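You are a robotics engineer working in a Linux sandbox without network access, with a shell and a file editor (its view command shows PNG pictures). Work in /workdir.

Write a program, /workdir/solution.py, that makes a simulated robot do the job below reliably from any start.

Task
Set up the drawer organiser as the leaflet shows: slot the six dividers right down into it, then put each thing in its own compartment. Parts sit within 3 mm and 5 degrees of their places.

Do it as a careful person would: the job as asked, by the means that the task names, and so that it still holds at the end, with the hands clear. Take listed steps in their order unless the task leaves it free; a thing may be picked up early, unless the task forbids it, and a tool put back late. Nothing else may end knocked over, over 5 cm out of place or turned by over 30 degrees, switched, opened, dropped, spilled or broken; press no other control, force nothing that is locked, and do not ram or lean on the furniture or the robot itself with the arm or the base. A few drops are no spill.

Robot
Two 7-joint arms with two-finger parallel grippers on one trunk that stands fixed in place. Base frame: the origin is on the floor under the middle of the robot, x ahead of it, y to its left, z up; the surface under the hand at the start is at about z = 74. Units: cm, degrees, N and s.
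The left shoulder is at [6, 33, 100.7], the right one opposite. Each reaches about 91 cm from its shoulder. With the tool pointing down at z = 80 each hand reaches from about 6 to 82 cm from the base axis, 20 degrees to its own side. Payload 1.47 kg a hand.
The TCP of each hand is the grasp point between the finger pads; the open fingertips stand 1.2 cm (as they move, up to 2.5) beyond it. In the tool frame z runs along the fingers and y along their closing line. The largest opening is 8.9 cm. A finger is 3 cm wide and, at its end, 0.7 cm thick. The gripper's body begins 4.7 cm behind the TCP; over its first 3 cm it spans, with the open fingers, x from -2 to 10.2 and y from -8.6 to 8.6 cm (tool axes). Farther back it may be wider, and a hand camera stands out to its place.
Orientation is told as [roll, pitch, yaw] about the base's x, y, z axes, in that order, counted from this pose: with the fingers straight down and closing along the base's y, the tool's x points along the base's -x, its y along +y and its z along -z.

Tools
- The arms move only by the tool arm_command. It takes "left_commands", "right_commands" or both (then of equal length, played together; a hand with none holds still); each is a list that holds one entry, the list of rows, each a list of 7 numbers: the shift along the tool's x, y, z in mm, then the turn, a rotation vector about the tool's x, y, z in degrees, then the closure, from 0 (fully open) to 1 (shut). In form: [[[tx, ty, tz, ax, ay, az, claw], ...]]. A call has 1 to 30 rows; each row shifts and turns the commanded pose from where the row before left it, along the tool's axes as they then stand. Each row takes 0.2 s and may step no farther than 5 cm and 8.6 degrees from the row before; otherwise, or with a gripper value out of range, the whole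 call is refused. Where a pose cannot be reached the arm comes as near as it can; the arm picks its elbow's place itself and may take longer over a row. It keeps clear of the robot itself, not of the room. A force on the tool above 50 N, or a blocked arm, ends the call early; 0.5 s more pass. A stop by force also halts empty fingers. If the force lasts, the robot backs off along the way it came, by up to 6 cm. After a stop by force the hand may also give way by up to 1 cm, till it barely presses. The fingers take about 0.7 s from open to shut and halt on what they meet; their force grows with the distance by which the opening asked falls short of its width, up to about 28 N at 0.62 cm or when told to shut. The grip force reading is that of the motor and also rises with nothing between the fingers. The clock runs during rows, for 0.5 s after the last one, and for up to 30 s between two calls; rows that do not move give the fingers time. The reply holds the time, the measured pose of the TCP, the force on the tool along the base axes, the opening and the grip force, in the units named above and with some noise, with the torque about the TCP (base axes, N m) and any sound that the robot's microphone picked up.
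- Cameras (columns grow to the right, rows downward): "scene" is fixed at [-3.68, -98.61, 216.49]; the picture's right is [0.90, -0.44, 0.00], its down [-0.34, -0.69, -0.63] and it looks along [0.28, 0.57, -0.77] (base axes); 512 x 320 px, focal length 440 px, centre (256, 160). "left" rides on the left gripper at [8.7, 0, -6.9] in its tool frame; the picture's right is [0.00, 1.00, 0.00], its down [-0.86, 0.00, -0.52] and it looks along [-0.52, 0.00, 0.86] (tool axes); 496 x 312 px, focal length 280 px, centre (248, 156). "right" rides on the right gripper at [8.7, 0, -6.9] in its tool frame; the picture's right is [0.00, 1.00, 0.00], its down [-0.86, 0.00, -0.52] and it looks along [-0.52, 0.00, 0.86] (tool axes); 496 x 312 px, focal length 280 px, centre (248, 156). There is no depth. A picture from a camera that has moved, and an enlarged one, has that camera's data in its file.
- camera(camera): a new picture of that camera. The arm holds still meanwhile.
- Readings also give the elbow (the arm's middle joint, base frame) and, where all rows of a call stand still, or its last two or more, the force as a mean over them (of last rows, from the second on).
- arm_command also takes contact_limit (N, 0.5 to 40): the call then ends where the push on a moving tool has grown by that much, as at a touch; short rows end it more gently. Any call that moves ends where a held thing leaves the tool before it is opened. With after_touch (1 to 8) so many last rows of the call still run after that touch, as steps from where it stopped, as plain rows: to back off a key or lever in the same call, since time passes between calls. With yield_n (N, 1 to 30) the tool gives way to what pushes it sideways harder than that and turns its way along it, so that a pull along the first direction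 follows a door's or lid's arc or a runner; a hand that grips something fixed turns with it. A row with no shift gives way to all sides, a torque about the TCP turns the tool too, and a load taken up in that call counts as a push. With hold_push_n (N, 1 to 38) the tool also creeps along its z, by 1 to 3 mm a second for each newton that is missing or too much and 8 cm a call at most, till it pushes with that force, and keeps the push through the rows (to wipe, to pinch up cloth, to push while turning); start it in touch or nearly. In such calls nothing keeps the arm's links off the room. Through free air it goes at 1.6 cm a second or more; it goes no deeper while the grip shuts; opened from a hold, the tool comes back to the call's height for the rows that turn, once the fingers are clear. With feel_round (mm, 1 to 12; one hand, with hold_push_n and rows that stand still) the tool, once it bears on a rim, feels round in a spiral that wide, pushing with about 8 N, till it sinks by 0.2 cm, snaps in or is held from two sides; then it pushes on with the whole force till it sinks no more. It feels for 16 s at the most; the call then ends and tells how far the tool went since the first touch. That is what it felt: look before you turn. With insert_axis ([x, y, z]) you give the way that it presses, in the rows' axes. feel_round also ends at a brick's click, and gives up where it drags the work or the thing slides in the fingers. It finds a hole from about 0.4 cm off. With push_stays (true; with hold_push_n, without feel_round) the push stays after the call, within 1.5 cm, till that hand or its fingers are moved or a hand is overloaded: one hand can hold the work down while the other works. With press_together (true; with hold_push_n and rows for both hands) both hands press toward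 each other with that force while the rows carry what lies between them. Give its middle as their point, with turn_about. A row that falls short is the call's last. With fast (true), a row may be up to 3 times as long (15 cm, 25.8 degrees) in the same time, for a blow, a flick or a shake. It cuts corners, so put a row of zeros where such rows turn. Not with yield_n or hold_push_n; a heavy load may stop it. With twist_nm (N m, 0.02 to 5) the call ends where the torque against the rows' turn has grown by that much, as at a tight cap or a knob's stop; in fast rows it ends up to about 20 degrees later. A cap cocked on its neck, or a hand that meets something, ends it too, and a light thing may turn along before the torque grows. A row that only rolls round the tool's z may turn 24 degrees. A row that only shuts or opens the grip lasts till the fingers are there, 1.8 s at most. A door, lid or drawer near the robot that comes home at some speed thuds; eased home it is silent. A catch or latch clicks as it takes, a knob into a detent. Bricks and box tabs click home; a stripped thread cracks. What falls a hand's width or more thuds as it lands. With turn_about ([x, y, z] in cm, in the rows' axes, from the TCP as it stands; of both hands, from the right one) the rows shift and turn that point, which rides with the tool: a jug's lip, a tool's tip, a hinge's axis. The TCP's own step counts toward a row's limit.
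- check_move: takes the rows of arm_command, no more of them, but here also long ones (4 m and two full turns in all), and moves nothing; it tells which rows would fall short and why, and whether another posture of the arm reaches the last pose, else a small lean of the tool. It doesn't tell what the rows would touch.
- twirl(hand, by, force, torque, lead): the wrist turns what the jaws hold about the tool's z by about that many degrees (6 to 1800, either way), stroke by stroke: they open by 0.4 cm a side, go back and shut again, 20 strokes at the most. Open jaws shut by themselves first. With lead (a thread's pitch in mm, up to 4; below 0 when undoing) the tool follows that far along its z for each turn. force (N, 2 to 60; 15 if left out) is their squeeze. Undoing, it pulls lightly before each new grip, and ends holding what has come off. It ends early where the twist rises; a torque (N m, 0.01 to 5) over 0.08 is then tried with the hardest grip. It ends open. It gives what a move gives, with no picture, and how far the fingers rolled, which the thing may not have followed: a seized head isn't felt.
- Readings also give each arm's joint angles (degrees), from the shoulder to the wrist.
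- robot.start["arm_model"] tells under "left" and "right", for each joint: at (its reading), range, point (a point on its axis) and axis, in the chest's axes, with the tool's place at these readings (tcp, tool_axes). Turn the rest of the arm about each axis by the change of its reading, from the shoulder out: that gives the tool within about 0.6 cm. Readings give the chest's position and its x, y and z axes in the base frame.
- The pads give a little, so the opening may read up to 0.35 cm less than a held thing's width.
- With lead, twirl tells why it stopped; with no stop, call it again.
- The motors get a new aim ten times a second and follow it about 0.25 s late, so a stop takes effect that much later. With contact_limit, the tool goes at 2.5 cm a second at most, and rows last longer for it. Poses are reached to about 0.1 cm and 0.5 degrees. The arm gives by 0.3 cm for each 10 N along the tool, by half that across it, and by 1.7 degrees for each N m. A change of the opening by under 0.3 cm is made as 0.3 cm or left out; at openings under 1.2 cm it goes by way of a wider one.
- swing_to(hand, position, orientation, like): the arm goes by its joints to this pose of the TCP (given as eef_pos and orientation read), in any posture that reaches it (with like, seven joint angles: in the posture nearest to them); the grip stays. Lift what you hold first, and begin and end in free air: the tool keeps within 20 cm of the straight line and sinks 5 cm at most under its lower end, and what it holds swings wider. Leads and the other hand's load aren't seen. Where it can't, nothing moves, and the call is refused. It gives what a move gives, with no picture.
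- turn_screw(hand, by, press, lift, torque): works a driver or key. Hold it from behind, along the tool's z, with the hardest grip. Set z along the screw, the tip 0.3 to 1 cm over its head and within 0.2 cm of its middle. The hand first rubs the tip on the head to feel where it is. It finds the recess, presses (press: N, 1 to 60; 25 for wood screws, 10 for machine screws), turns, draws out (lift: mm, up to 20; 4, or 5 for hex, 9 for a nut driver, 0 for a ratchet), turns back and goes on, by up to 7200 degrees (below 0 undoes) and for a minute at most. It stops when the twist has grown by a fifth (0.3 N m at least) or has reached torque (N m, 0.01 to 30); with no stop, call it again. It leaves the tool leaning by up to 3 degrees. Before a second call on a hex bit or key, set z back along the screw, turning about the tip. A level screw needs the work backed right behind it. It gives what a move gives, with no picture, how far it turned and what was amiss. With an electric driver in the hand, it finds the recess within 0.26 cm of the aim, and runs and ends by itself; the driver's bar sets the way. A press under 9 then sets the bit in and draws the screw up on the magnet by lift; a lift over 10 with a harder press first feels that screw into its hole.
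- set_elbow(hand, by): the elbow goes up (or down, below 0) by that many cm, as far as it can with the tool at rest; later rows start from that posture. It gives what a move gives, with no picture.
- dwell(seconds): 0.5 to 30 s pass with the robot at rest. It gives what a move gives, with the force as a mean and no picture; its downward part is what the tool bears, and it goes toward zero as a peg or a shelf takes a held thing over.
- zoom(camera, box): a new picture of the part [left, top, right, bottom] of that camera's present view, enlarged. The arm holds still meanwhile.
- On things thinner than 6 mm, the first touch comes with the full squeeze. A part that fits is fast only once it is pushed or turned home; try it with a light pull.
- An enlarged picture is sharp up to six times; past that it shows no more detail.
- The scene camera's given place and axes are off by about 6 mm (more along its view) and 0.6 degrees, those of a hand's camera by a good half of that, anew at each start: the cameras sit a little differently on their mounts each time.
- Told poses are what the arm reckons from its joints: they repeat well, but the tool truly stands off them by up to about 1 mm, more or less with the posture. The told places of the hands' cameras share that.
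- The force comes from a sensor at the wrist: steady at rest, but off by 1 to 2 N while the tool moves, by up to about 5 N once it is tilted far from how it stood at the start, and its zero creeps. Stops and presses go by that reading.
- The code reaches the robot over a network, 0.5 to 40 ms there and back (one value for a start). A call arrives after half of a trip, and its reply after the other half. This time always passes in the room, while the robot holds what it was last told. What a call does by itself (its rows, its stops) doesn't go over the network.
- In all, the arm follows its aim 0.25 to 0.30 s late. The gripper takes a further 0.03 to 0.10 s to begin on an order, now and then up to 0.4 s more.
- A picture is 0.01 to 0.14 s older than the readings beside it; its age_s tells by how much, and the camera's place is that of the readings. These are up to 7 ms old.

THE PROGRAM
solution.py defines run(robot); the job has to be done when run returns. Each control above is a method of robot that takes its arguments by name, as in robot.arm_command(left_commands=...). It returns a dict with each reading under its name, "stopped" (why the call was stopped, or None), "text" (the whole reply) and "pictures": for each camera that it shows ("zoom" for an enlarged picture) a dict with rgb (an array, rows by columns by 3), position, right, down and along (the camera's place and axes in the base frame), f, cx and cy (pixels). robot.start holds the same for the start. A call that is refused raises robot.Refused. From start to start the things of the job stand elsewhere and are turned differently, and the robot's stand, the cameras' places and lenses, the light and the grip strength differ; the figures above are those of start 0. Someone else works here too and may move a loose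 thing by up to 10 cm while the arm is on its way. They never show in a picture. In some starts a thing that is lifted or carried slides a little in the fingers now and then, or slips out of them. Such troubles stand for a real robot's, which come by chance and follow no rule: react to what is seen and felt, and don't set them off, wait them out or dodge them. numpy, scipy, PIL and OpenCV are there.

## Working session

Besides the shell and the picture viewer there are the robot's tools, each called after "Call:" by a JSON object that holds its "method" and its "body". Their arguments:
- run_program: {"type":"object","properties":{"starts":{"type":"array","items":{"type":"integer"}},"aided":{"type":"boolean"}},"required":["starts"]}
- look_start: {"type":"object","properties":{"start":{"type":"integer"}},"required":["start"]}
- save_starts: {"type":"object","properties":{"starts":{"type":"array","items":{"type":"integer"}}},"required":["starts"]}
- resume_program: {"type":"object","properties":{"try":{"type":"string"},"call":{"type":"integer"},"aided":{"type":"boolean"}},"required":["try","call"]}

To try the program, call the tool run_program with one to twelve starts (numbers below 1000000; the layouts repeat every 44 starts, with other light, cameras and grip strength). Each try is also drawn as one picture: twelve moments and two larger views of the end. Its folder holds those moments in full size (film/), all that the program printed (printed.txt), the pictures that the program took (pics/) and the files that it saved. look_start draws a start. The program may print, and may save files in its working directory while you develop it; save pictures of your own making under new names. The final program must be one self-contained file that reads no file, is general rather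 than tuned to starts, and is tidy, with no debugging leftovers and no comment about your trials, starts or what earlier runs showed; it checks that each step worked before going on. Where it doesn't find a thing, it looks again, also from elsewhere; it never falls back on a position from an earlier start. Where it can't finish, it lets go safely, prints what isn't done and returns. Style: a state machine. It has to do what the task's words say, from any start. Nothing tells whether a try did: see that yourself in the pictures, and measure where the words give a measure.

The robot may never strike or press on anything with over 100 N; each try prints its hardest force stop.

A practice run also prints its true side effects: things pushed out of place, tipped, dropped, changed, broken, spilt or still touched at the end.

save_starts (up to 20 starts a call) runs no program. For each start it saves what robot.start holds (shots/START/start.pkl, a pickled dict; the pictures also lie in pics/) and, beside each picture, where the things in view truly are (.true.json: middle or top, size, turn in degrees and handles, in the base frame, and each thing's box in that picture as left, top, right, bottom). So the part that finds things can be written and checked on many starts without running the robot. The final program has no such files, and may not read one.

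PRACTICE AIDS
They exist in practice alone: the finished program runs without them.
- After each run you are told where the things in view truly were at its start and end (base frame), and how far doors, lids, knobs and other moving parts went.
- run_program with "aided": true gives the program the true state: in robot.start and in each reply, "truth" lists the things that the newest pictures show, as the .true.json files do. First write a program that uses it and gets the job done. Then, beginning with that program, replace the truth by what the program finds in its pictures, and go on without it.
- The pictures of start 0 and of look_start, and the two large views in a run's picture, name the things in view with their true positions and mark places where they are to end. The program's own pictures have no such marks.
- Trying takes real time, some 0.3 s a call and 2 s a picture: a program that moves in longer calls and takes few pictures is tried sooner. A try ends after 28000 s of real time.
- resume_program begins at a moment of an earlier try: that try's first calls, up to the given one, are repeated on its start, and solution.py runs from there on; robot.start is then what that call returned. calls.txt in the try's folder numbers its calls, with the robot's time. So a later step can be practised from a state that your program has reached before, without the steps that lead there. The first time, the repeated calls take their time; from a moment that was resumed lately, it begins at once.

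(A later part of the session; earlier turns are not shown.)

```bash
cd /workdir && cat src/f_arm.py src/g_plan.py
```

```text
# ---------------------------------------------------------------- the arms

SAFE = TABLE + 12.0
REACH = 63.3


class Trouble(Exception):
    """A step did not go as planned."""


def tool_pose(q):
    """The pose of tool coordinates: x, y, z, yaw (not wrapped), pitch and roll."""
    return pose(q[:3], *q[3:]) @ FINGERS_DOWN


def coordinates(tool, near_yaw):
    roll, pitch, yaw = Rotation.from_matrix((tool @ FINGERS_DOWN)[:3, :3]).as_euler('xyz', degrees=True)
    return np.r_[tool[:3, 3], near_yaw + wrap(yaw - near_yaw), pitch, roll]


def raised(q, by):
    return q + [0, 0, by, 0, 0, 0]


def at_least(q, z):
    return raised(q, max(0.0, z - q[2]))


class Link:
    """The robot's controls, with the newest readings."""

    def __init__(self, robot):
        self.robot, self.readings = robot, dict(robot.start)

    def call(self, control, **arguments):
        try:
            reply = getattr(self.robot, control)(**arguments)
        except self.robot.Refused as refusal:
            raise Trouble(f'{control} was refused: {refusal}')
        self.readings.update(reply)
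        return reply


class Arm:
    """One arm with its gripper and camera. Its bias is what it reckons too much against the other."""

    def __init__(self, link, name):
        self.link, self.name, self.side = link, name, 1 if name == 'left' else -1
        self.shoulder = np.add(link.readings['chest position'], link.readings['arm_model'][name]['point'][0])
        self.bias, self.mount_error, self.claw = np.zeros(3), np.zeros(6), 0.0
        self.rest = np.array([32, 46 * self.side, 104, 90 * self.side, 0, 0], float)
        self.aim = coordinates(self.tool(), self.middle_yaw(self.read('eef_pos')) + self.side * self.read('joint angles')[6])

    def read(self, what):
        return np.array(self.link.readings[f'{self.name}_{what}'], float)

    def tool(self):
        return pose(self.read('eef_pos') - self.bias, *self.read('orientation')[::-1]) @ FINGERS_DOWN

    def where(self):
        return coordinates(self.tool(), self.aim[3])

    def opening(self):
        return float(self.read('width'))

    def middle_yaw(self, point):
        """The tool's yaw at a point with the last joint in the middle of its range."""
        return np.degrees(np.arctan2(point[1] - self.shoulder[1], point[0] - self.shoulder[0])) + 180 * self.side

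    def yaws(self, point, yaw, period=360):
        """All yaws that the wrist allows at a point and that differ from the given one by whole periods."""
        middle = self.middle_yaw(point) - 10 * self.side
        first = middle - 150 + (yaw - middle + 150) % period
        return np.arange(first, middle + 150, period)

    def reaches(self, q):
        """Whether the wrist, which circles the tool's axis, comes within the arm's length of the shoulder."""
        along_tool = put(inv(tool_pose(q)), self.shoulder) + [0, 0, 24.7]
        return np.hypot(along_tool[2], norm(along_tool[:2]) - 7.6) < REACH

    def move(self, *stops, step=3.5, limit=None):
        """Go straight from stop to stop, easing in and out. False if the call ended early, as at a touch."""
        if norm(self.where()[:3] - self.aim[:3]) > 0.6 or norm(self.where()[3:] - self.aim[3:]) > 3:
            self.aim = self.where()
        path = [self.aim]
        for stop in stops:
            start, way = path[-1], stop - path[-1]
            span = max(norm(way[:3]) / step, norm(way[3:]) / min(7.5, 5 * step))
            if span > 1e-3:
                count = int(np.ceil(span)) + 2 * (span > 1)
                shares = np.cumsum([min(k + 1, count - k, 3) for k in range(count)])
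                path += [start + way * share / shares[-1] for share in shares]
        path += [path[-1]] * 2
        steps = [inv(tool_pose(a)) @ tool_pose(b) for a, b in zip(path, path[1:])]
        rows = [[*(10 * s[:3, 3]), *Rotation.from_matrix(s[:3, :3]).as_rotvec(degrees=True), self.claw] for s in steps]
        options = {} if limit is None else {'contact_limit': limit}
        for first in range(0, len(rows), 30):
            chunk = np.round(rows[first:first + 30], 5).tolist()
            stopped = self.link.call('arm_command', **{f'{self.name}_commands': [chunk]}, **options)['stopped']
            self.aim = path[min(first + 30, len(rows))]
            if stopped:
                self.aim = self.where()
                note(self.name, 'STOPPED', stopped, self.aim, 'F', self.read('contact_force'), 'M', self.read('moment'))  #dbg
                return False
        return True

    def go(self, *stops, **options):
        if not self.move(*stops, **options):
            raise Trouble(f'the {self.name} hand was stopped on its way')

    def travel(self, target, height=SAFE, step=3.5):
        """Go up to a safe height, across and on to the target."""
        self.go(at_least(self.aim, height), at_least(target, height), target, step=step)
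        note(self.name, 'at', self.where(), self.read('joint angles').astype(int), 'elbow', self.read('elbow').astype(int))  #dbg
        if norm(self.where()[:3] - target[:3]) > 0.5 or norm(self.where()[3:] - target[3:]) > 2.5:
            raise Trouble(f'the {self.name} hand did not get to its place')

    def settle(self, target, shift=0.06, turn=0.5, tries=4):
        """Nudge the hand till its readings are the target's: the joints stick on small steps."""
        for _ in range(tries):
            error = target - self.where()
            note('   settle', error)  #dbg
            if norm(error[:2]) <= shift and abs(error[2]) <= 0.1 and abs(error[3]) <= turn and norm(error[4:]) <= 2 * turn:
                return
            self.go(self.aim + error)

    def grip(self, opening):
        self.claw = float(np.clip(1 - opening / OPEN, 0, 1))
        self.link.call('arm_command', **{f'{self.name}_commands': [[[0, 0, 0, 0, 0, 0, self.claw]] * 3]})

    def lift_elbow(self):
        """The elbow sinks outward over many moves; bring it back over the arm."""
        if self.read('elbow')[2] < self.shoulder[2] + 18:
            before = self.read('elbow'), self.read('joint angles').astype(int)  #dbg
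            self.link.call('set_elbow', hand=self.name, by=20)
            note(self.name, 'ELBOW', before, self.read('elbow'), self.read('joint angles').astype(int), self.where() - self.aim)  #dbg

    def park(self):
        if norm(self.aim - self.rest) > 2:
            self.travel(self.rest)

    def look(self, around=None):
        """A picture; with points, an enlarged one that just holds them."""
        if around is None:
            picture = self.link.call('camera', camera=self.name)['pictures'][self.name]
        else:
            whole = self.link.robot.start['pictures'][self.name]
            size = np.array(whole['rgb'].shape[1::-1])
            local = put(inv(self.tool() @ twist(self.mount_error) @ CAMERA_MOUNT), around)
            pixels = (local[:, :2] / local[:, 2:] * whole['f'] + size / 2).clip(0, size)
            half = size / 2 * np.clip((np.ptp(pixels, axis=0) / size).max() * 1.1, 1 / 3, 1)
            middle = ((pixels.min(0) + pixels.max(0)) / 2).clip(half, size - half)
            box = np.r_[middle - half, middle + half].tolist()
            picture = self.link.call('zoom', camera=self.name, box=box)['pictures']['zoom']
        return View(picture, self.read('eef_pos') - self.bias, self.opening(), self.mount_error)

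    def stand(self, eye, yaw, slant):
        """Bring the camera to a point, or as near as the arm gets, looking along a heading and slanted from plumb."""
        q = np.r_[eye, yaw, CAMERA_TILT - slant, 0]
        q[:3] -= tool_pose(q)[:3, :3] @ CAMERA_MOUNT[:3, 3]
        for _ in range(60):
            if not self.reaches(q):
                q[:3] += (self.shoulder - q[:3]) / norm(self.shoulder - q[:3])
        self.travel(q)

    def look_from(self, eye, yaw, slant):
        self.stand(eye, yaw, slant)
        return self.look()


# ---------------------------------------------------------------- planning a grip

def lattice(xs, ys, zs, pitch):
    """Points on the underside and the flanks of a box in the tool's frame."""
    axes = [np.linspace(a, b, int(abs(b - a) / step) + 2) for (a, b), step in zip((xs, ys, zs), (pitch, pitch, 2 * pitch))]
    points = np.array(list(itertools.product(*axes)))
    return points[np.isin(points[:, 0], xs) | np.isin(points[:, 1], ys) | (points[:, 2] == zs[0])]


FINGER_POINTS = np.vstack([lattice((-1.5, 1.5), (0, 0.7), (0, -3.7), 0.38), lattice((-0.75, 0.75), (0.7, 1.25), (-0.85, -3.7), 0.38),
                           lattice((-1.2, 1.2), (0, 1.8), (-3.7, -6), 0.7)])
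BODY_POINTS = np.vstack([lattice((-2, 2), (-8.6, 8.6), (-4.7, -5), 1.5), lattice((2, 11.5), (-2.5, 2.5), (-4.7, -8), 1.5)])
BODY = [block(4.4, 15, -14, -4.2), block(9.5, 5, -12, -4.7).moved(pose((6.5, 0, 0))), turned((10, -40), (10, -10))]


def hand_bodies(tool, opening):
    return [(BODY, tool), *[(FINGER, tool @ frame) for frame in finger_frames(opening)]]


def clearance(q, openings, bodies, most=1.0):
    """The least distance between the hand, at any of the openings, and the bodies."""
    hand = [put(frame, FINGER_POINTS) for opening in openings for frame in finger_frames(opening)]
    points = put(tool_pose(q), np.vstack([BODY_POINTS, *hand]))
    points = points[points[:, 2] < TABLE + 9]
    for solids, frame in bodies:
        local = put(inv(frame), points)
        for solid in solids:
            near = local[((local > solid.points.min(0) - most) & (local < solid.points.max(0) + most)).all(1)]
            if solid.normal is None and len(near):
                most = min(most, solid.distance(near).min())
    return most


def grasp(kind, frame, yaw, pitch, width):
    """The tool coordinates of a grip on a part's top. The short divider is taken beside its middle notch."""
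    q = np.r_[put(frame, (1.9 * (kind is SHORT), 0, kind.size[2] - kind.depth)), yaw, pitch, 0]
    q[:3] -= tool_pose(q)[:3, 2] * tip_of(width)
    return q


def bring(kind, held, goal, q):
    """The tool coordinates that stand a part upright on its goal, from its pose with the tool at q."""
    level = twist(np.r_[0, 0, 0, np.degrees(np.cross(held[:3, 2], UP))])
    turn = wrap(yaw_of(goal) - yaw_of(level @ held), kind.period) if kind.period else 0
    middle = (0, 0, kind.size[2] / 2)
    return coordinates(pose(put(goal, middle), turn) @ level @ pose(-put(held, middle)) @ tool_pose(q), q[3])


def release_height(q, width, bodies):
    """How far above q the fingers have the room to let go."""
    for height in np.arange(0.1, 2.6, 0.1):
        if clearance(raised(q, height), (width, width + 0.6), bodies, 0.25) >= 0.2:
            return height
    return np.inf


@dataclass
class Plan:
    cost: float
    arm: Arm
    goal: np.ndarray       # in the organiser
    width: float
    opening: float
    pick: np.ndarray
    place: np.ndarray


def plan_grip(arms, kind, frame, box, goal, bodies, pitches):
    """The best hand and grip to take a part from where it stands to a goal in the organiser, or None."""
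    plans = []
    for pitch, arm, (turn, width) in itertools.product(pitches, arms, kind.grips.items()):
        if plans and abs(pitch) * 0.05 > min(plan.cost for plan in plans):
            break

        def options(stand):
            yaws = arm.yaws(stand[:3, 3], turn + yaw_of(stand), 180 if kind in DIVIDERS else kind.period or 15)
            grips = [grasp(kind, stand, yaw, pitch, width) for yaw in yaws]
            return [q for q in grips if arm.reaches(q) and arm.reaches(at_least(q, SAFE + 3))]

        picks, places = options(frame), options(box @ goal)
        if not picks or not places:
            continue
        opening = min(width + 1.8, OPEN)
        room = [max(clearance(q, (width, opening), bodies), clearance(q, (width, opening - 1), bodies) - 0.2) for q in picks]
        falls = [release_height(q, width, bodies) for q in places]
        for (pick, free), (place, fall) in itertools.product(zip(picks, room), zip(places, falls)):
            same_end = kind.period < 360 or abs(wrap(place[3] - yaw_of(box @ goal) - pick[3] + yaw_of(frame))) < 90
            if free > -0.1 and fall < np.inf and same_end:
                strain = sum(abs(q[3] - arm.middle_yaw(q)) for q in (pick, place)) + abs(place[3] - pick[3])
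                cost = fall + 0.05 * abs(pitch) + 2 * (1 - free) ** 2 + 0.25 * width + 0.001 * strain
                narrow = clearance(pick, (opening,), bodies) < free
                plans.append(Plan(cost - 0.25 * min(kind.grips.values()), arm, goal, width, opening - narrow, pick, place))
    return min(plans, key=lambda plan: plan.cost, default=None)
```

```bash
cd /workdir && cat src/h_job.py dev_tail.py build.py rp.py
```

```text
# ---------------------------------------------------------------- the job

BAY = pose((8.85, -6, FLOOR), 90)
ATTEMPTS = 6
PITCHES = (0, 6, -6, 12, -12, 18, -18, 24, -24)

# Where the left camera stands, from the middle of the organiser's rim, with its heading and slant.
CALIBRATION_VIEWS = [((2, 0, 24), 180, 11), ((0, 9, 20), 270, 28), ((0, -9, 20), 90, 28), ((0, 0, 32), 90, 5), ((-7, 0, 22), 25, 25)]
RACK_VIEWS = [((4, 22, 30), 90, 6), ((9, 28, 32), 180, 10)]
LEFT_VIEWS = [((21, 6, 28), 180, 8), ((14, 10, 28), 90, 10)]
# The same for the right camera.
RIGHT_VIEWS = [((21, -10, 28), -180, 8), ((10, -31, 29), -180, 12), ((5, -26, 29), -90, 12), ((-4, -31, 29), -40, 15)]


class State(Enum):
    SURVEY = auto()
    CHOOSE = auto()
    FIND = auto()
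    DECIDE = auto()
    PICK = auto()
    SLOT = auto()
    PLACE = auto()
    CHECK = auto()
    RECOVER = auto()
    INSPECT = auto()
    FINISH = auto()
    DONE = auto()


@dataclass(eq=False)
class Part:
    kind: Kind
    goal: np.ndarray            # in the organiser
    frame: np.ndarray = None    # where it was last seen, if that is known
    placed: bool = False
    attempts: int = 0


class Job:
    def __init__(self, robot):
        link = Link(robot)
        self.left, self.right = self.arms = Arm(link, 'left'), Arm(link, 'right')
        self.parts = [Part(kind, pose((u, v, FLOOR), turn)) for kind, u, v, turn in LEAFLET]
        self.box = self.part = self.plan = self.held = None
        self.things_seen = False

    def run(self):
        state = State.SURVEY
        while state is not State.DONE:
            try:
                note('==', state.name, self.part and self.part.kind.name, self.left.link.readings['t'])  #dbg
                state = getattr(self, state.name.lower())()
            except Trouble as trouble:
                print(f'{state.name.lower()}: {trouble}')
                note('TROUBLE', trouble)  #dbg
                state = State.FINISH if state in (State.SURVEY, State.RECOVER) else State.DONE if state is State.FINISH else State.RECOVER

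    # ------------------------------------------------------------ what is where

    def bodies(self, *but):
        parts = [(part.kind.solids, part.frame) for part in self.parts if part.frame is not None and part not in but]
        return [(WALLS, self.box), *parts]

    def rim(self):
        return put(self.box, (0, 0, ORGANISER.size[2]))

    def other(self, arm):
        return self.right if arm is self.left else self.left

    def tour(self, arm, stands, middle):
        self.other(arm).park()
        arm.grip(OPEN)
        return [arm.look_from(middle + eye, yaw, slant) for eye, yaw, slant in stands]

    def move_box(self, box):
        """Take a new pose of the organiser; what is in it goes along."""
        for part in self.parts:
            if part.frame is not None and (np.abs(put(inv(self.box), part.frame[:3, 3])[:2]) < (15, 10)).all():
                part.frame = box @ inv(self.box) @ part.frame
        self.box = box

    def search_box(self):
        for eye in ((52, 8, 120), (44, 0, 125), (58, 18, 120)):
            views = self.tour(self.left, [(eye, 180, 5)], np.zeros(3))
            score, found = search(views, ORGANISER, (20, 85, -40, 50), TABLE, np.arange(-120, -59, 2))[0]
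            note('box', score, found)  #dbg
            if score > 0.3 and found.good(0.4):
                return found.frame
        raise Trouble('the organiser is not to be seen')

    def search_parts(self, views, parts, area, mask):
        """Look for each of the parts in the views; the plainest ones first, so that they rule out their places."""
        for part in parts:
            part.frame = None
        for part in sorted(parts, key=lambda part: SEARCH_ORDER.index(part.kind)):
            kind = part.kind
            level, yaws = (RACK, np.arange(-10, 11)) if kind in DIVIDERS else (TRAY, np.arange(0, kind.period or 1, 10))
            score, found = search(views, kind, area, TABLE + level, yaws, mask + self.bodies()[1:])[0]
            note('search', kind.name, score, found)  #dbg
            if score * found.support > 0.12:
                part.frame = found.frame

    # ------------------------------------------------------------ the states

    def survey(self):
        """Find the organiser, and with it learn how each camera sits on its hand."""
        self.left.park()
        self.box = self.search_box()
        boxes = []
        for arm in self.arms[::-1]:
            stands = [((x, y * arm.side, z), yaw * arm.side, slant) for (x, y, z), yaw, slant in CALIBRATION_VIEWS]
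            arm.mount_error, found = calibrate(self.tour(arm, stands, self.rim()), self.box)
            note(arm.name, found)  #dbg
            if not found.good(0.7):
                raise Trouble('the organiser does not show clearly')
            self.box = found.frame
            boxes.append(found.frame)
        middle = (boxes[0][:3, 3] + boxes[1][:3, 3]) / 2
        self.box = pose((*middle[:2], TABLE), (yaw_of(boxes[0]) + yaw_of(boxes[1])) / 2)
        for arm, box in zip(self.arms[::-1], boxes):
            arm.bias = box[:3, 3] - self.box[:3, 3]
            arm.aim = raised(arm.aim, 0) - np.r_[arm.bias, 0, 0, 0]
        return State.CHOOSE

    def choose(self):
        """Take the leaflet's next part. Without all the dividers there are no compartments to fill."""
        for part in self.parts:
            if not part.placed and part.attempts < ATTEMPTS:
                self.part = part
                return State.FIND
            if not part.placed and part.kind in DIVIDERS:
                return State.FINISH
        return State.INSPECT

    def find(self):
        part, (x, y, _) = self.part, self.rim()
        if part.frame is None:
            loose = [other for other in self.parts if not other.placed and (other.kind in DIVIDERS) == (part.kind in DIVIDERS)]
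            if part.kind in DIVIDERS:
                views = self.tour(self.left, RACK_VIEWS, self.rim())
                self.search_parts(views, loose, (x - 22, x + 32, y + 13, y + 48), [(ORGANISER.solids, self.box)])
            else:
                views = self.tour(self.left, LEFT_VIEWS, self.rim()) + self.tour(self.right, RIGHT_VIEWS, self.rim())
                self.search_parts(views, loose, (x - 22, x + 32, y - 56, y + 28), [(ORGANISER.solids, self.box)])
        if part.frame is None:
            raise Trouble(f'the {part.kind.name} is not to be seen')
        if part.kind is SHORT:
            self.find_notched_end(part)
        return State.DECIDE

    def find_notched_end(self, part):
        """The short divider's middle notch lies a little toward its notched end."""
        self.right.park()
        self.left.stand(put(part.frame, (0, 0, 19)) + (0, 14, 0), 270, 38)
        view = self.left.look(put(part.frame, SHORT.solids[0].points))
        found = fit([view], SHORT, part.frame, (0.4, 0.3, 0, 0, 0, 1), self.bodies(part))
        side = np.sign(put(inv(found.frame), view.eye)[1]) * SHEET / 2
        spots = put(found.frame, [(x, side, 0.8) for x in (-0.475, 0.475, -1.6, 1.6)])
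        colours = view.sample(cv2.blur(view.lab, (3, 3)), view.project(spots))
        notched, plain = np.linalg.norm(colours[:2] - colours[2:].mean(0), axis=1)
        note('notch', notched, plain, found)  #dbg
        part.frame = found.frame @ pose(yaw=0 if notched > plain else 180)

    def decide(self):
        """Choose a hand and a grip. What no hand can take all the way changes hands in the double compartment."""
        part, bodies = self.part, self.bodies(self.part)
        if part.kind in DIVIDERS:
            self.plan = plan_grip([self.left], part.kind, part.frame, self.box, part.goal, [], PITCHES)
        else:
            self.plan = plan_grip(self.arms, part.kind, part.frame, self.box, part.goal, bodies, PITCHES[:5])
            if self.plan is None and part.kind is not PUNCH:
                self.plan = plan_grip(self.arms, part.kind, part.frame, self.box, BAY, bodies, PITCHES)
        if self.plan is None:
            raise Trouble(f'there is no way to grip the {part.kind.name}')
        note('plan', self.plan.arm.name, 'BAY' * (self.plan.goal is BAY), self.plan.cost, self.plan.width, self.plan.opening, self.plan.pick, self.plan.place)  #dbg
        return State.PICK

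    def pick(self):
        part, plan = self.part, self.plan
        kind, arm, others = part.kind, plan.arm, self.bodies(part)
        spin = 0 if kind.period == 0 else min(10, 25 / kind.size[0])
        if kind in DIVIDERS:
            self.take_watch(kind)
        else:
            self.other(arm).park()
        arm.lift_elbow()
        arm.grip(plan.opening)
        arm.travel(at_least(plan.pick, SAFE))
        views = [arm.look()]
        found = fit(views, kind, part.frame, (1.0, 1.0, 0, 0, 0, spin), others)
        note('above', found, (found.frame - part.frame)[:3, 3], truth(kind, found.frame))  #dbg
        if not found.good(0.5):
            part.frame = None
            raise Trouble(f'the {kind.name} is not where it was')
        shift, turn = norm((found.frame - part.frame)[:3, 3]), wrap(yaw_of(found.frame) - yaw_of(part.frame))
        part.frame = found.frame
        if shift > 0.4 or abs(turn) > 5:
            part.attempts += 0.3
            return State.CHOOSE
        target = grasp(kind, part.frame, plan.pick[3] + turn, plan.pick[4], plan.width)
        arm.go(at_least(target, SAFE), raised(target, kind.depth + 2.5))
        arm.go(target, step=0.5, limit=6)
        arm.settle(target)
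        views.append(arm.look())
        found = fit(views[1:], kind, part.frame, (0.6, 0.6, 0, 0, 0, spin / 2), others)
        note('around', found, (found.frame - part.frame)[:3, 3], 'both', fit(views, kind, part.frame, (0.4, 0.4, 0.5, 0, 0, spin / 2), others))  #dbg
        if kind not in DIVIDERS and (not found.good(0.45) or norm((found.frame - part.frame)[:3, 3]) > 0.5):
            raise Trouble(f'the {kind.name} is not between the fingers')
        arm.grip(plan.width - 1.0)
        note('gripped', arm.opening(), plan.width, arm.read('grasp_force'), arm.read('contact_force'))  #dbg
        if not plan.width - (0.2 if kind in DIVIDERS else 0.55) < arm.opening() < plan.width + 0.3:
            raise Trouble(f'the fingers did not close on the {kind.name}')
        self.held = inv(arm.tool()) @ part.frame
        self.held[1, 3] = 0
        arm.go(raised(arm.aim, 1.5), step=0.5)
        note('lifted', arm.opening(), arm.read('contact_force'), arm.read('moment'))  #dbg
        return State.SLOT if kind in DIVIDERS else State.PLACE

    def carry(self, place):
        """Take what the hand holds over everything else, to above its place."""
        arm = self.plan.arm
        arm.travel(raised(place, 7.6), place[2] + 7.6, step=2.5)

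    def take_watch(self, kind):
        """The right camera watches the left hand from the side."""
        yaw = 62 if kind is LONG else 80
        eye = self.rim() - 31 * heading(yaw) + 21 * UP
        if norm(put(tool_pose(self.right.aim), CAMERA_MOUNT[:3, 3]) - eye) > 2:
            self.right.stand(eye, yaw - 360, 55)

    def watch(self):
        """See from the side where the organiser stands and how the divider lies in the fingers."""
        arm, kind = self.left, self.part.kind
        view = self.right.look(put(self.box, block(31, 21, 0, 8).points))
        view.covers += hand_bodies(arm.tool(), arm.opening())
        box = fit([view], ORGANISER, self.box, (0.8, 0.8, 0, 0, 0, 2), [(kind.solids, arm.tool() @ self.held)])
        found = fit([view], kind, arm.tool() @ self.held, (0.8, 0, 0.6, 0, 4, 0), pivot=arm.tool())
        note('watch box', box, inv(self.box) @ box.frame, 'held', self.held, '->', inv(arm.tool()) @ found.frame, found.support, found.points)  #dbg
        note('   6dof', inv(arm.tool()) @ fit([view], kind, found.frame, (0.2, 0.2, 0.2, 0.5, 0.5, 0.5), pivot=arm.tool()).frame)  #dbg
        own = arm.look()  #dbg
        note('   own box', inv(self.box) @ fit([own], ORGANISER, self.box, (0.5, 0.5, 0, 0, 0, 1), [(kind.solids, found.frame)]).frame, 'own held', inv(own.tool) @ fit([own], kind, found.frame, (0, 0.2, 0, 0, 0, 1), pivot=own.tool).frame)  #dbg
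        if not found.good(0.5):
            raise Trouble(f'the {kind.name} is not to be seen in the fingers')
        self.held = inv(arm.tool()) @ found.frame

    def slot(self):
        part, arm = self.part, self.left
        part.frame = None
        self.carry(self.plan.place)
        arm.go(raised(self.plan.place, 4.4))
        for offset in [(0, 0, 0), (0, 0.13, 0), (0, -0.13, 0), (0.13, 0, 0), (-0.13, 0, 0)]:
            self.watch()
            seat = bring(part.kind, arm.tool() @ self.held, self.box @ part.goal @ pose(offset), arm.where())
            arm.go(raised(seat, 3.7), step=0.5)
            arm.settle(raised(seat, 3.7), 0.03, 0.12, 6)
            for height in (3.2, 2.8, 2.4, 2.0, 1.4, 1.0, 0.6, 0.3, 0.1, 0, -0.1, -0.2):
                free = arm.move(arm.aim + [0, 0, seat[2] + height - arm.aim[2], 0, 0, 0], step=0.2, limit=12)
                note('   down', height, arm.where() - seat, 'F', arm.read('contact_force'), 'M', arm.read('moment'))  #dbg
                if not free:
                    break
            if arm.where()[2] < seat[2] + 0.25:
                break
            arm.go(raised(arm.aim, seat[2] + 4.4 - arm.aim[2]), step=0.5)
        else:
            raise Trouble(f'the {part.kind.name} does not go into its slots')
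        self.let_go(1.6)
        part.frame = self.box @ part.goal
        return State.CHECK

    def let_go(self, opening):
        arm = self.plan.arm
        arm.grip(opening)
        self.held = None
        arm.go(raised(arm.aim, 2.0), step=1.0)
        arm.go(at_least(arm.aim, SAFE + 1))

    def see_in_hand(self, reach):
        """Look how the thing lies in the fingers and where the compartments are."""
        arm, kind = self.plan.arm, self.part.kind
        view = arm.look()
        others = self.bodies(self.part)
        spin = 12 if kind is STAMP else 0
        found = fit([view], kind, view.tool @ self.held, np.multiply((0.8, 0.1, 0.8, 2, 12, spin), reach), others, view.tool @ pose((0, 0, 1.8)))
        grid = fit([view], GRID, self.box, (0.5, 0.5, 0, 0, 0, 1.5), [(kind.solids, found.frame), *others[7:]])
        note('in hand', self.held, '->', inv(view.tool) @ found.frame, found.support, found.points, truth(kind, found.frame), 'grid', inv(self.box) @ grid.frame, grid.support, grid.points)  #dbg
        if not found.good(0.4):
            raise Trouble(f'the {kind.name} is not to be seen in the fingers')
        self.held = inv(view.tool) @ found.frame
        place = bring(kind, found.frame, self.box @ self.plan.goal, coordinates(view.tool, arm.aim[3]))
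        height = release_height(place, self.plan.width, others)
        if height == np.inf:
            raise Trouble(f'there is no room to set the {kind.name} down')
        note('   release', height)  #dbg
        return raised(place, height)

    def place(self):
        part, plan, arm = self.part, self.plan, self.plan.arm
        part.frame = None
        self.carry(plan.place)
        target = self.see_in_hand(1.0)
        arm.go(raised(target, 7.0), raised(target, 5.5), step=1.5)
        arm.go(raised(target, 0.3), step=0.4, limit=5)
        target = self.see_in_hand(0.5)
        arm.go(arm.aim + target - arm.where(), step=0.2, limit=5)
        arm.settle(target)
        self.let_go(plan.width + 0.6)
        part.frame = self.box @ plan.goal
        return State.CHECK

    def check(self):
        part, plan = self.part, self.plan
        kind, goal = part.kind, self.box @ plan.goal
        if kind in DIVIDERS:
            view = self.right.look(put(self.box, block(31, 21, 0, 8).points))
            view.covers += hand_bodies(self.left.tool(), self.left.opening())
            found = fit([view], kind, goal, (0, 0, 0.6, 0, 2, 0), self.bodies(part))
            note('seated', inv(goal) @ found.frame, found.support, found.points, truth(kind, goal))  #dbg
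            part.placed = True
            return State.CHOOSE
        plan.arm.grip(OPEN)
        view = plan.arm.look()
        spin = 0 if kind.period == 0 else min(10, 40 / kind.size[0])
        found = fit([view], kind, goal, (0.8, 0.8, 0, 0, 0, spin), self.bodies(part))
        off = inv(goal) @ found.frame
        note('checked', off, found.support, found.points, truth(kind, goal))  #dbg
        part.frame = found.frame
        part.placed = plan.goal is not BAY
        return State.CHOOSE

    def recover(self):
        for arm in self.arms:
            if self.held is not None and arm is self.plan.arm:
                raise Trouble('still holding')
            arm.grip(min(arm.opening() + 1.0, OPEN))
            arm.go(at_least(arm.where(), SAFE))
        self.part.attempts += 1
        return State.CHOOSE

    def inspect(self):
        views = self.tour(self.right, [((2, -6, 24), -180, 8), ((2, 6, 24), -180, 8), ((0, -4, 26), -270, 10)], self.rim())
        for part in self.parts:
            goal = self.box @ part.goal
            spin = 0 if part.kind.period == 0 else min(10, 20 / part.kind.size[0])
            found = fit(views, part.kind, goal, (0.6, 0.6, 0, 0, 0, spin), self.bodies(part))
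            note('final', part.kind.name, inv(goal) @ found.frame, found.support, truth(part.kind, goal))  #dbg
        return State.FINISH

    def finish(self):
        for arm in self.arms:
            arm.park()
        missing = [part.kind.name for part in self.parts if not part.placed]
        print('Not done: ' + ', '.join(missing) if missing else 'All parts are in their places.')
        return State.DONE


def run(robot):
    Job(robot).run()


import sys, pickle, traceback
LOG=sys.stdout
REC=dict(views=[],fits=[],calls=[]); TRUTH=[]; DEPTH=[0]
def fmt(a):
    if isinstance(a,np.ndarray) and a.shape==(4,4):
        e=Rotation.from_matrix(a[:3,:3]).as_euler('xyz',degrees=True)
        return '<%.2f %.2f %.2f|%.1f %.1f %.2f>'%(*a[:3,3],*e)
    if isinstance(a,np.ndarray) and a.ndim==0: return '%.2f'%a
    if isinstance(a,(np.ndarray,list,tuple)): return '['+' '.join(fmt(b) for b in a)+']'
    if isinstance(a,(float,np.floating)): return '%.2f'%a
    if isinstance(a,Fit): return 'fit(%s s%.2f n%d)'%(fmt(a.frame),a.support,a.points)
    return str(a)
def note(*a): print('c%d f%d'%(len(REC['calls']),len(REC['fits'])-1),*map(fmt,a),file=LOG,flush=True)
def truth(kind,frame):
    c=put(frame,(0,0,kind.size[2]/2)); ts=[t for t in TRUTH if t['name']==kind.name]
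    if not ts: return ''
    t=min(ts,key=lambda t:norm(c-t['centre'])); y=t['yaw']+(90 if t['size'][1]>t['size'][0] else 0)
    return 'TRUE-%s yaw %.0f tilt %s'%(fmt(np.array(t['centre'])-c),wrap(y-yaw_of(frame),min(kind.period,180)) if kind.period else 0,t['tilt'])
class Recorder:
    def __init__(s,robot): s.r=robot; s.start=robot.start; s.Refused=robot.Refused
    def __getattr__(s,name):
        def call(**k):
            r=getattr(s.r,name)(**k)
            REC['calls'].append((name,k,{a:b for a,b in r.items() if a not in('pictures','arm_model')}))
            if r.get('pictures') and 'truth' in r: TRUTH[:]=r['truth']
            return r
        return call
_run=run
def run(robot):
    global LOG,fit,search
    LOG=open('log.txt','w'); f0,s0=fit,search
    names={id(v):n for n,v in globals().items() if isinstance(v,Kind)}
    sol={id(v.solids):n+'.solids' for n,v in globals().items() if isinstance(v,Kind)}; sol.update({id(WALLS):'WALLS',id(FINGER):'FINGER',id(BODY):'BODY'})
    pb=lambda bs:[(sol[id(s)],f) for s,f in bs if id(s) in sol]
    def pv(v):
        if not hasattr(v,'no'):
            v.no=len(REC['views']); REC['views'].append(dict(png=cv2.imencode('.png',np.round(v.rgb*255).astype(np.uint8))[1],f=v.focal,centre=v.centre,tool=v.tool,opening=v.opening,call=len(REC['calls']),truth=list(TRUTH)))
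        return v.no,v.camera,pb(v.covers)
    def rfit(views,kind,frame,spans,others=(),pivot=None):
        r=f0(views,kind,frame,spans,others,pivot)
        if id(kind) in names and not DEPTH[0]: REC['fits'].append(('fit',[pv(v) for v in views],names[id(kind)],frame,spans,pb(others),pivot,r.frame,r.support))
        return r
    def rsearch(views,kind,area,level,yaws,others=(),count=3):
        DEPTH[0]+=1
        try: r=s0(views,kind,area,level,yaws,others,count)
        finally: DEPTH[0]-=1
        REC['fits'].append(('search',[pv(v) for v in views],names.get(id(kind)),area,(level,yaws),pb(others),None,r[0][1].frame,r[0][1].support))
        return r
    fit,search=rfit,rsearch
    try: DEV_RUN(Recorder(robot))
    except Exception: note('CRASH',traceback.format_exc()); print('CRASH')
    finally: pickle.dump(REC,open('rec.pkl','wb'))
DEV_RUN=_run
import glob,sys
src=''.join(open(f).read() for f in sorted(glob.glob('/workdir/src/*.py')))
if 'final' in sys.argv: out=''.join(l for l in src.splitlines(True) if '#dbg' not in l)
else: out=src+open('/workdir/dev_tail.py').read()+''.join(open(f).read() for f in sys.argv[1:])
open('/workdir/solution.py','w').write(out); compile(out,'solution.py','exec'); print(len(out.splitlines()),'lines')
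from lib import *
class Run:
    def __init__(s,name):
        s.R=pickle.load(open(glob.glob(f'/workdir/runs/{name}/rec.pkl')[0],'rb')); s.cache={}
    def bodies(s,bs): return [(eval(n,vars(S)),f) for n,f in bs]
    def view(s,ref):
        no,cam,cov=ref; d=s.R['views'][no]
        pic=dict(rgb=cv2.imdecode(d['png'],1),f=d['f'],cx=d['centre'][0]+.5,cy=d['centre'][1]+.5,right=cam[:3,0],down=cam[:3,1],along=cam[:3,2])
        v=View(pic,d['tool'][:3,3],d['opening'],np.zeros(6)); v.tool=d['tool']; v.camera=cam; v.eye=cam[:3,3]; v.covers=s.bodies(cov); v.truth=d['truth']; v.call=d['call']
        return v
    def get(s,i):
        t,vs,k,frame,spans,others,pivot,res,sup=s.R['fits'][i]
        return dict(type=t,views=[s.view(v) for v in vs],kind=getattr(S,k),frame=frame,spans=spans,others=s.bodies(others),pivot=pivot,res=res,support=sup)
    def redo(s,i,**kw):
        g={**s.get(i),**kw}
        if g['type']=='fit': return fit(g['views'],g['kind'],g['frame'],g['spans'],g['others'],g['pivot'])
        return search(g['views'],g['kind'],g['frame'],*g['spans'],g['others'])
    def show(s,i,scale=1.5,k=0,gamma=.8,res=None,extra=()):
        g=s.get(i); v=g['views'][k]
        im=draw(v,[(g['kind'].solids,g['res'] if res is None else res)],scale,others=v.covers+g['others'],gamma=gamma)
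        for j in extra:
            h=s.get(j); im=draw(v,[(h['kind'].solids,h['res'])],scale,col=(255,0,255),im=im,others=v.covers+h['others'])
        cv2.putText(im,f"f{i} {g['kind'].name} {g['support']:.2f}",(3,14),0,.5,(255,255,0)); return im
def tr(v,kind,frame):
    S.TRUTH[:]=v.truth; return truth(kind,frame)
if __name__=='__main__':
    ims=[]; sc=1.5
    for a in sys.argv[1:]:
        if a.startswith('x'): sc=float(a[1:])
        elif '_' in a: r=Run(a)
        else:
            p=[int(b) for b in a.split('+')]; ims.append(r.show(p[0],sc,extra=p[1:]))
    tile(ims,int(3.05/sc))
```

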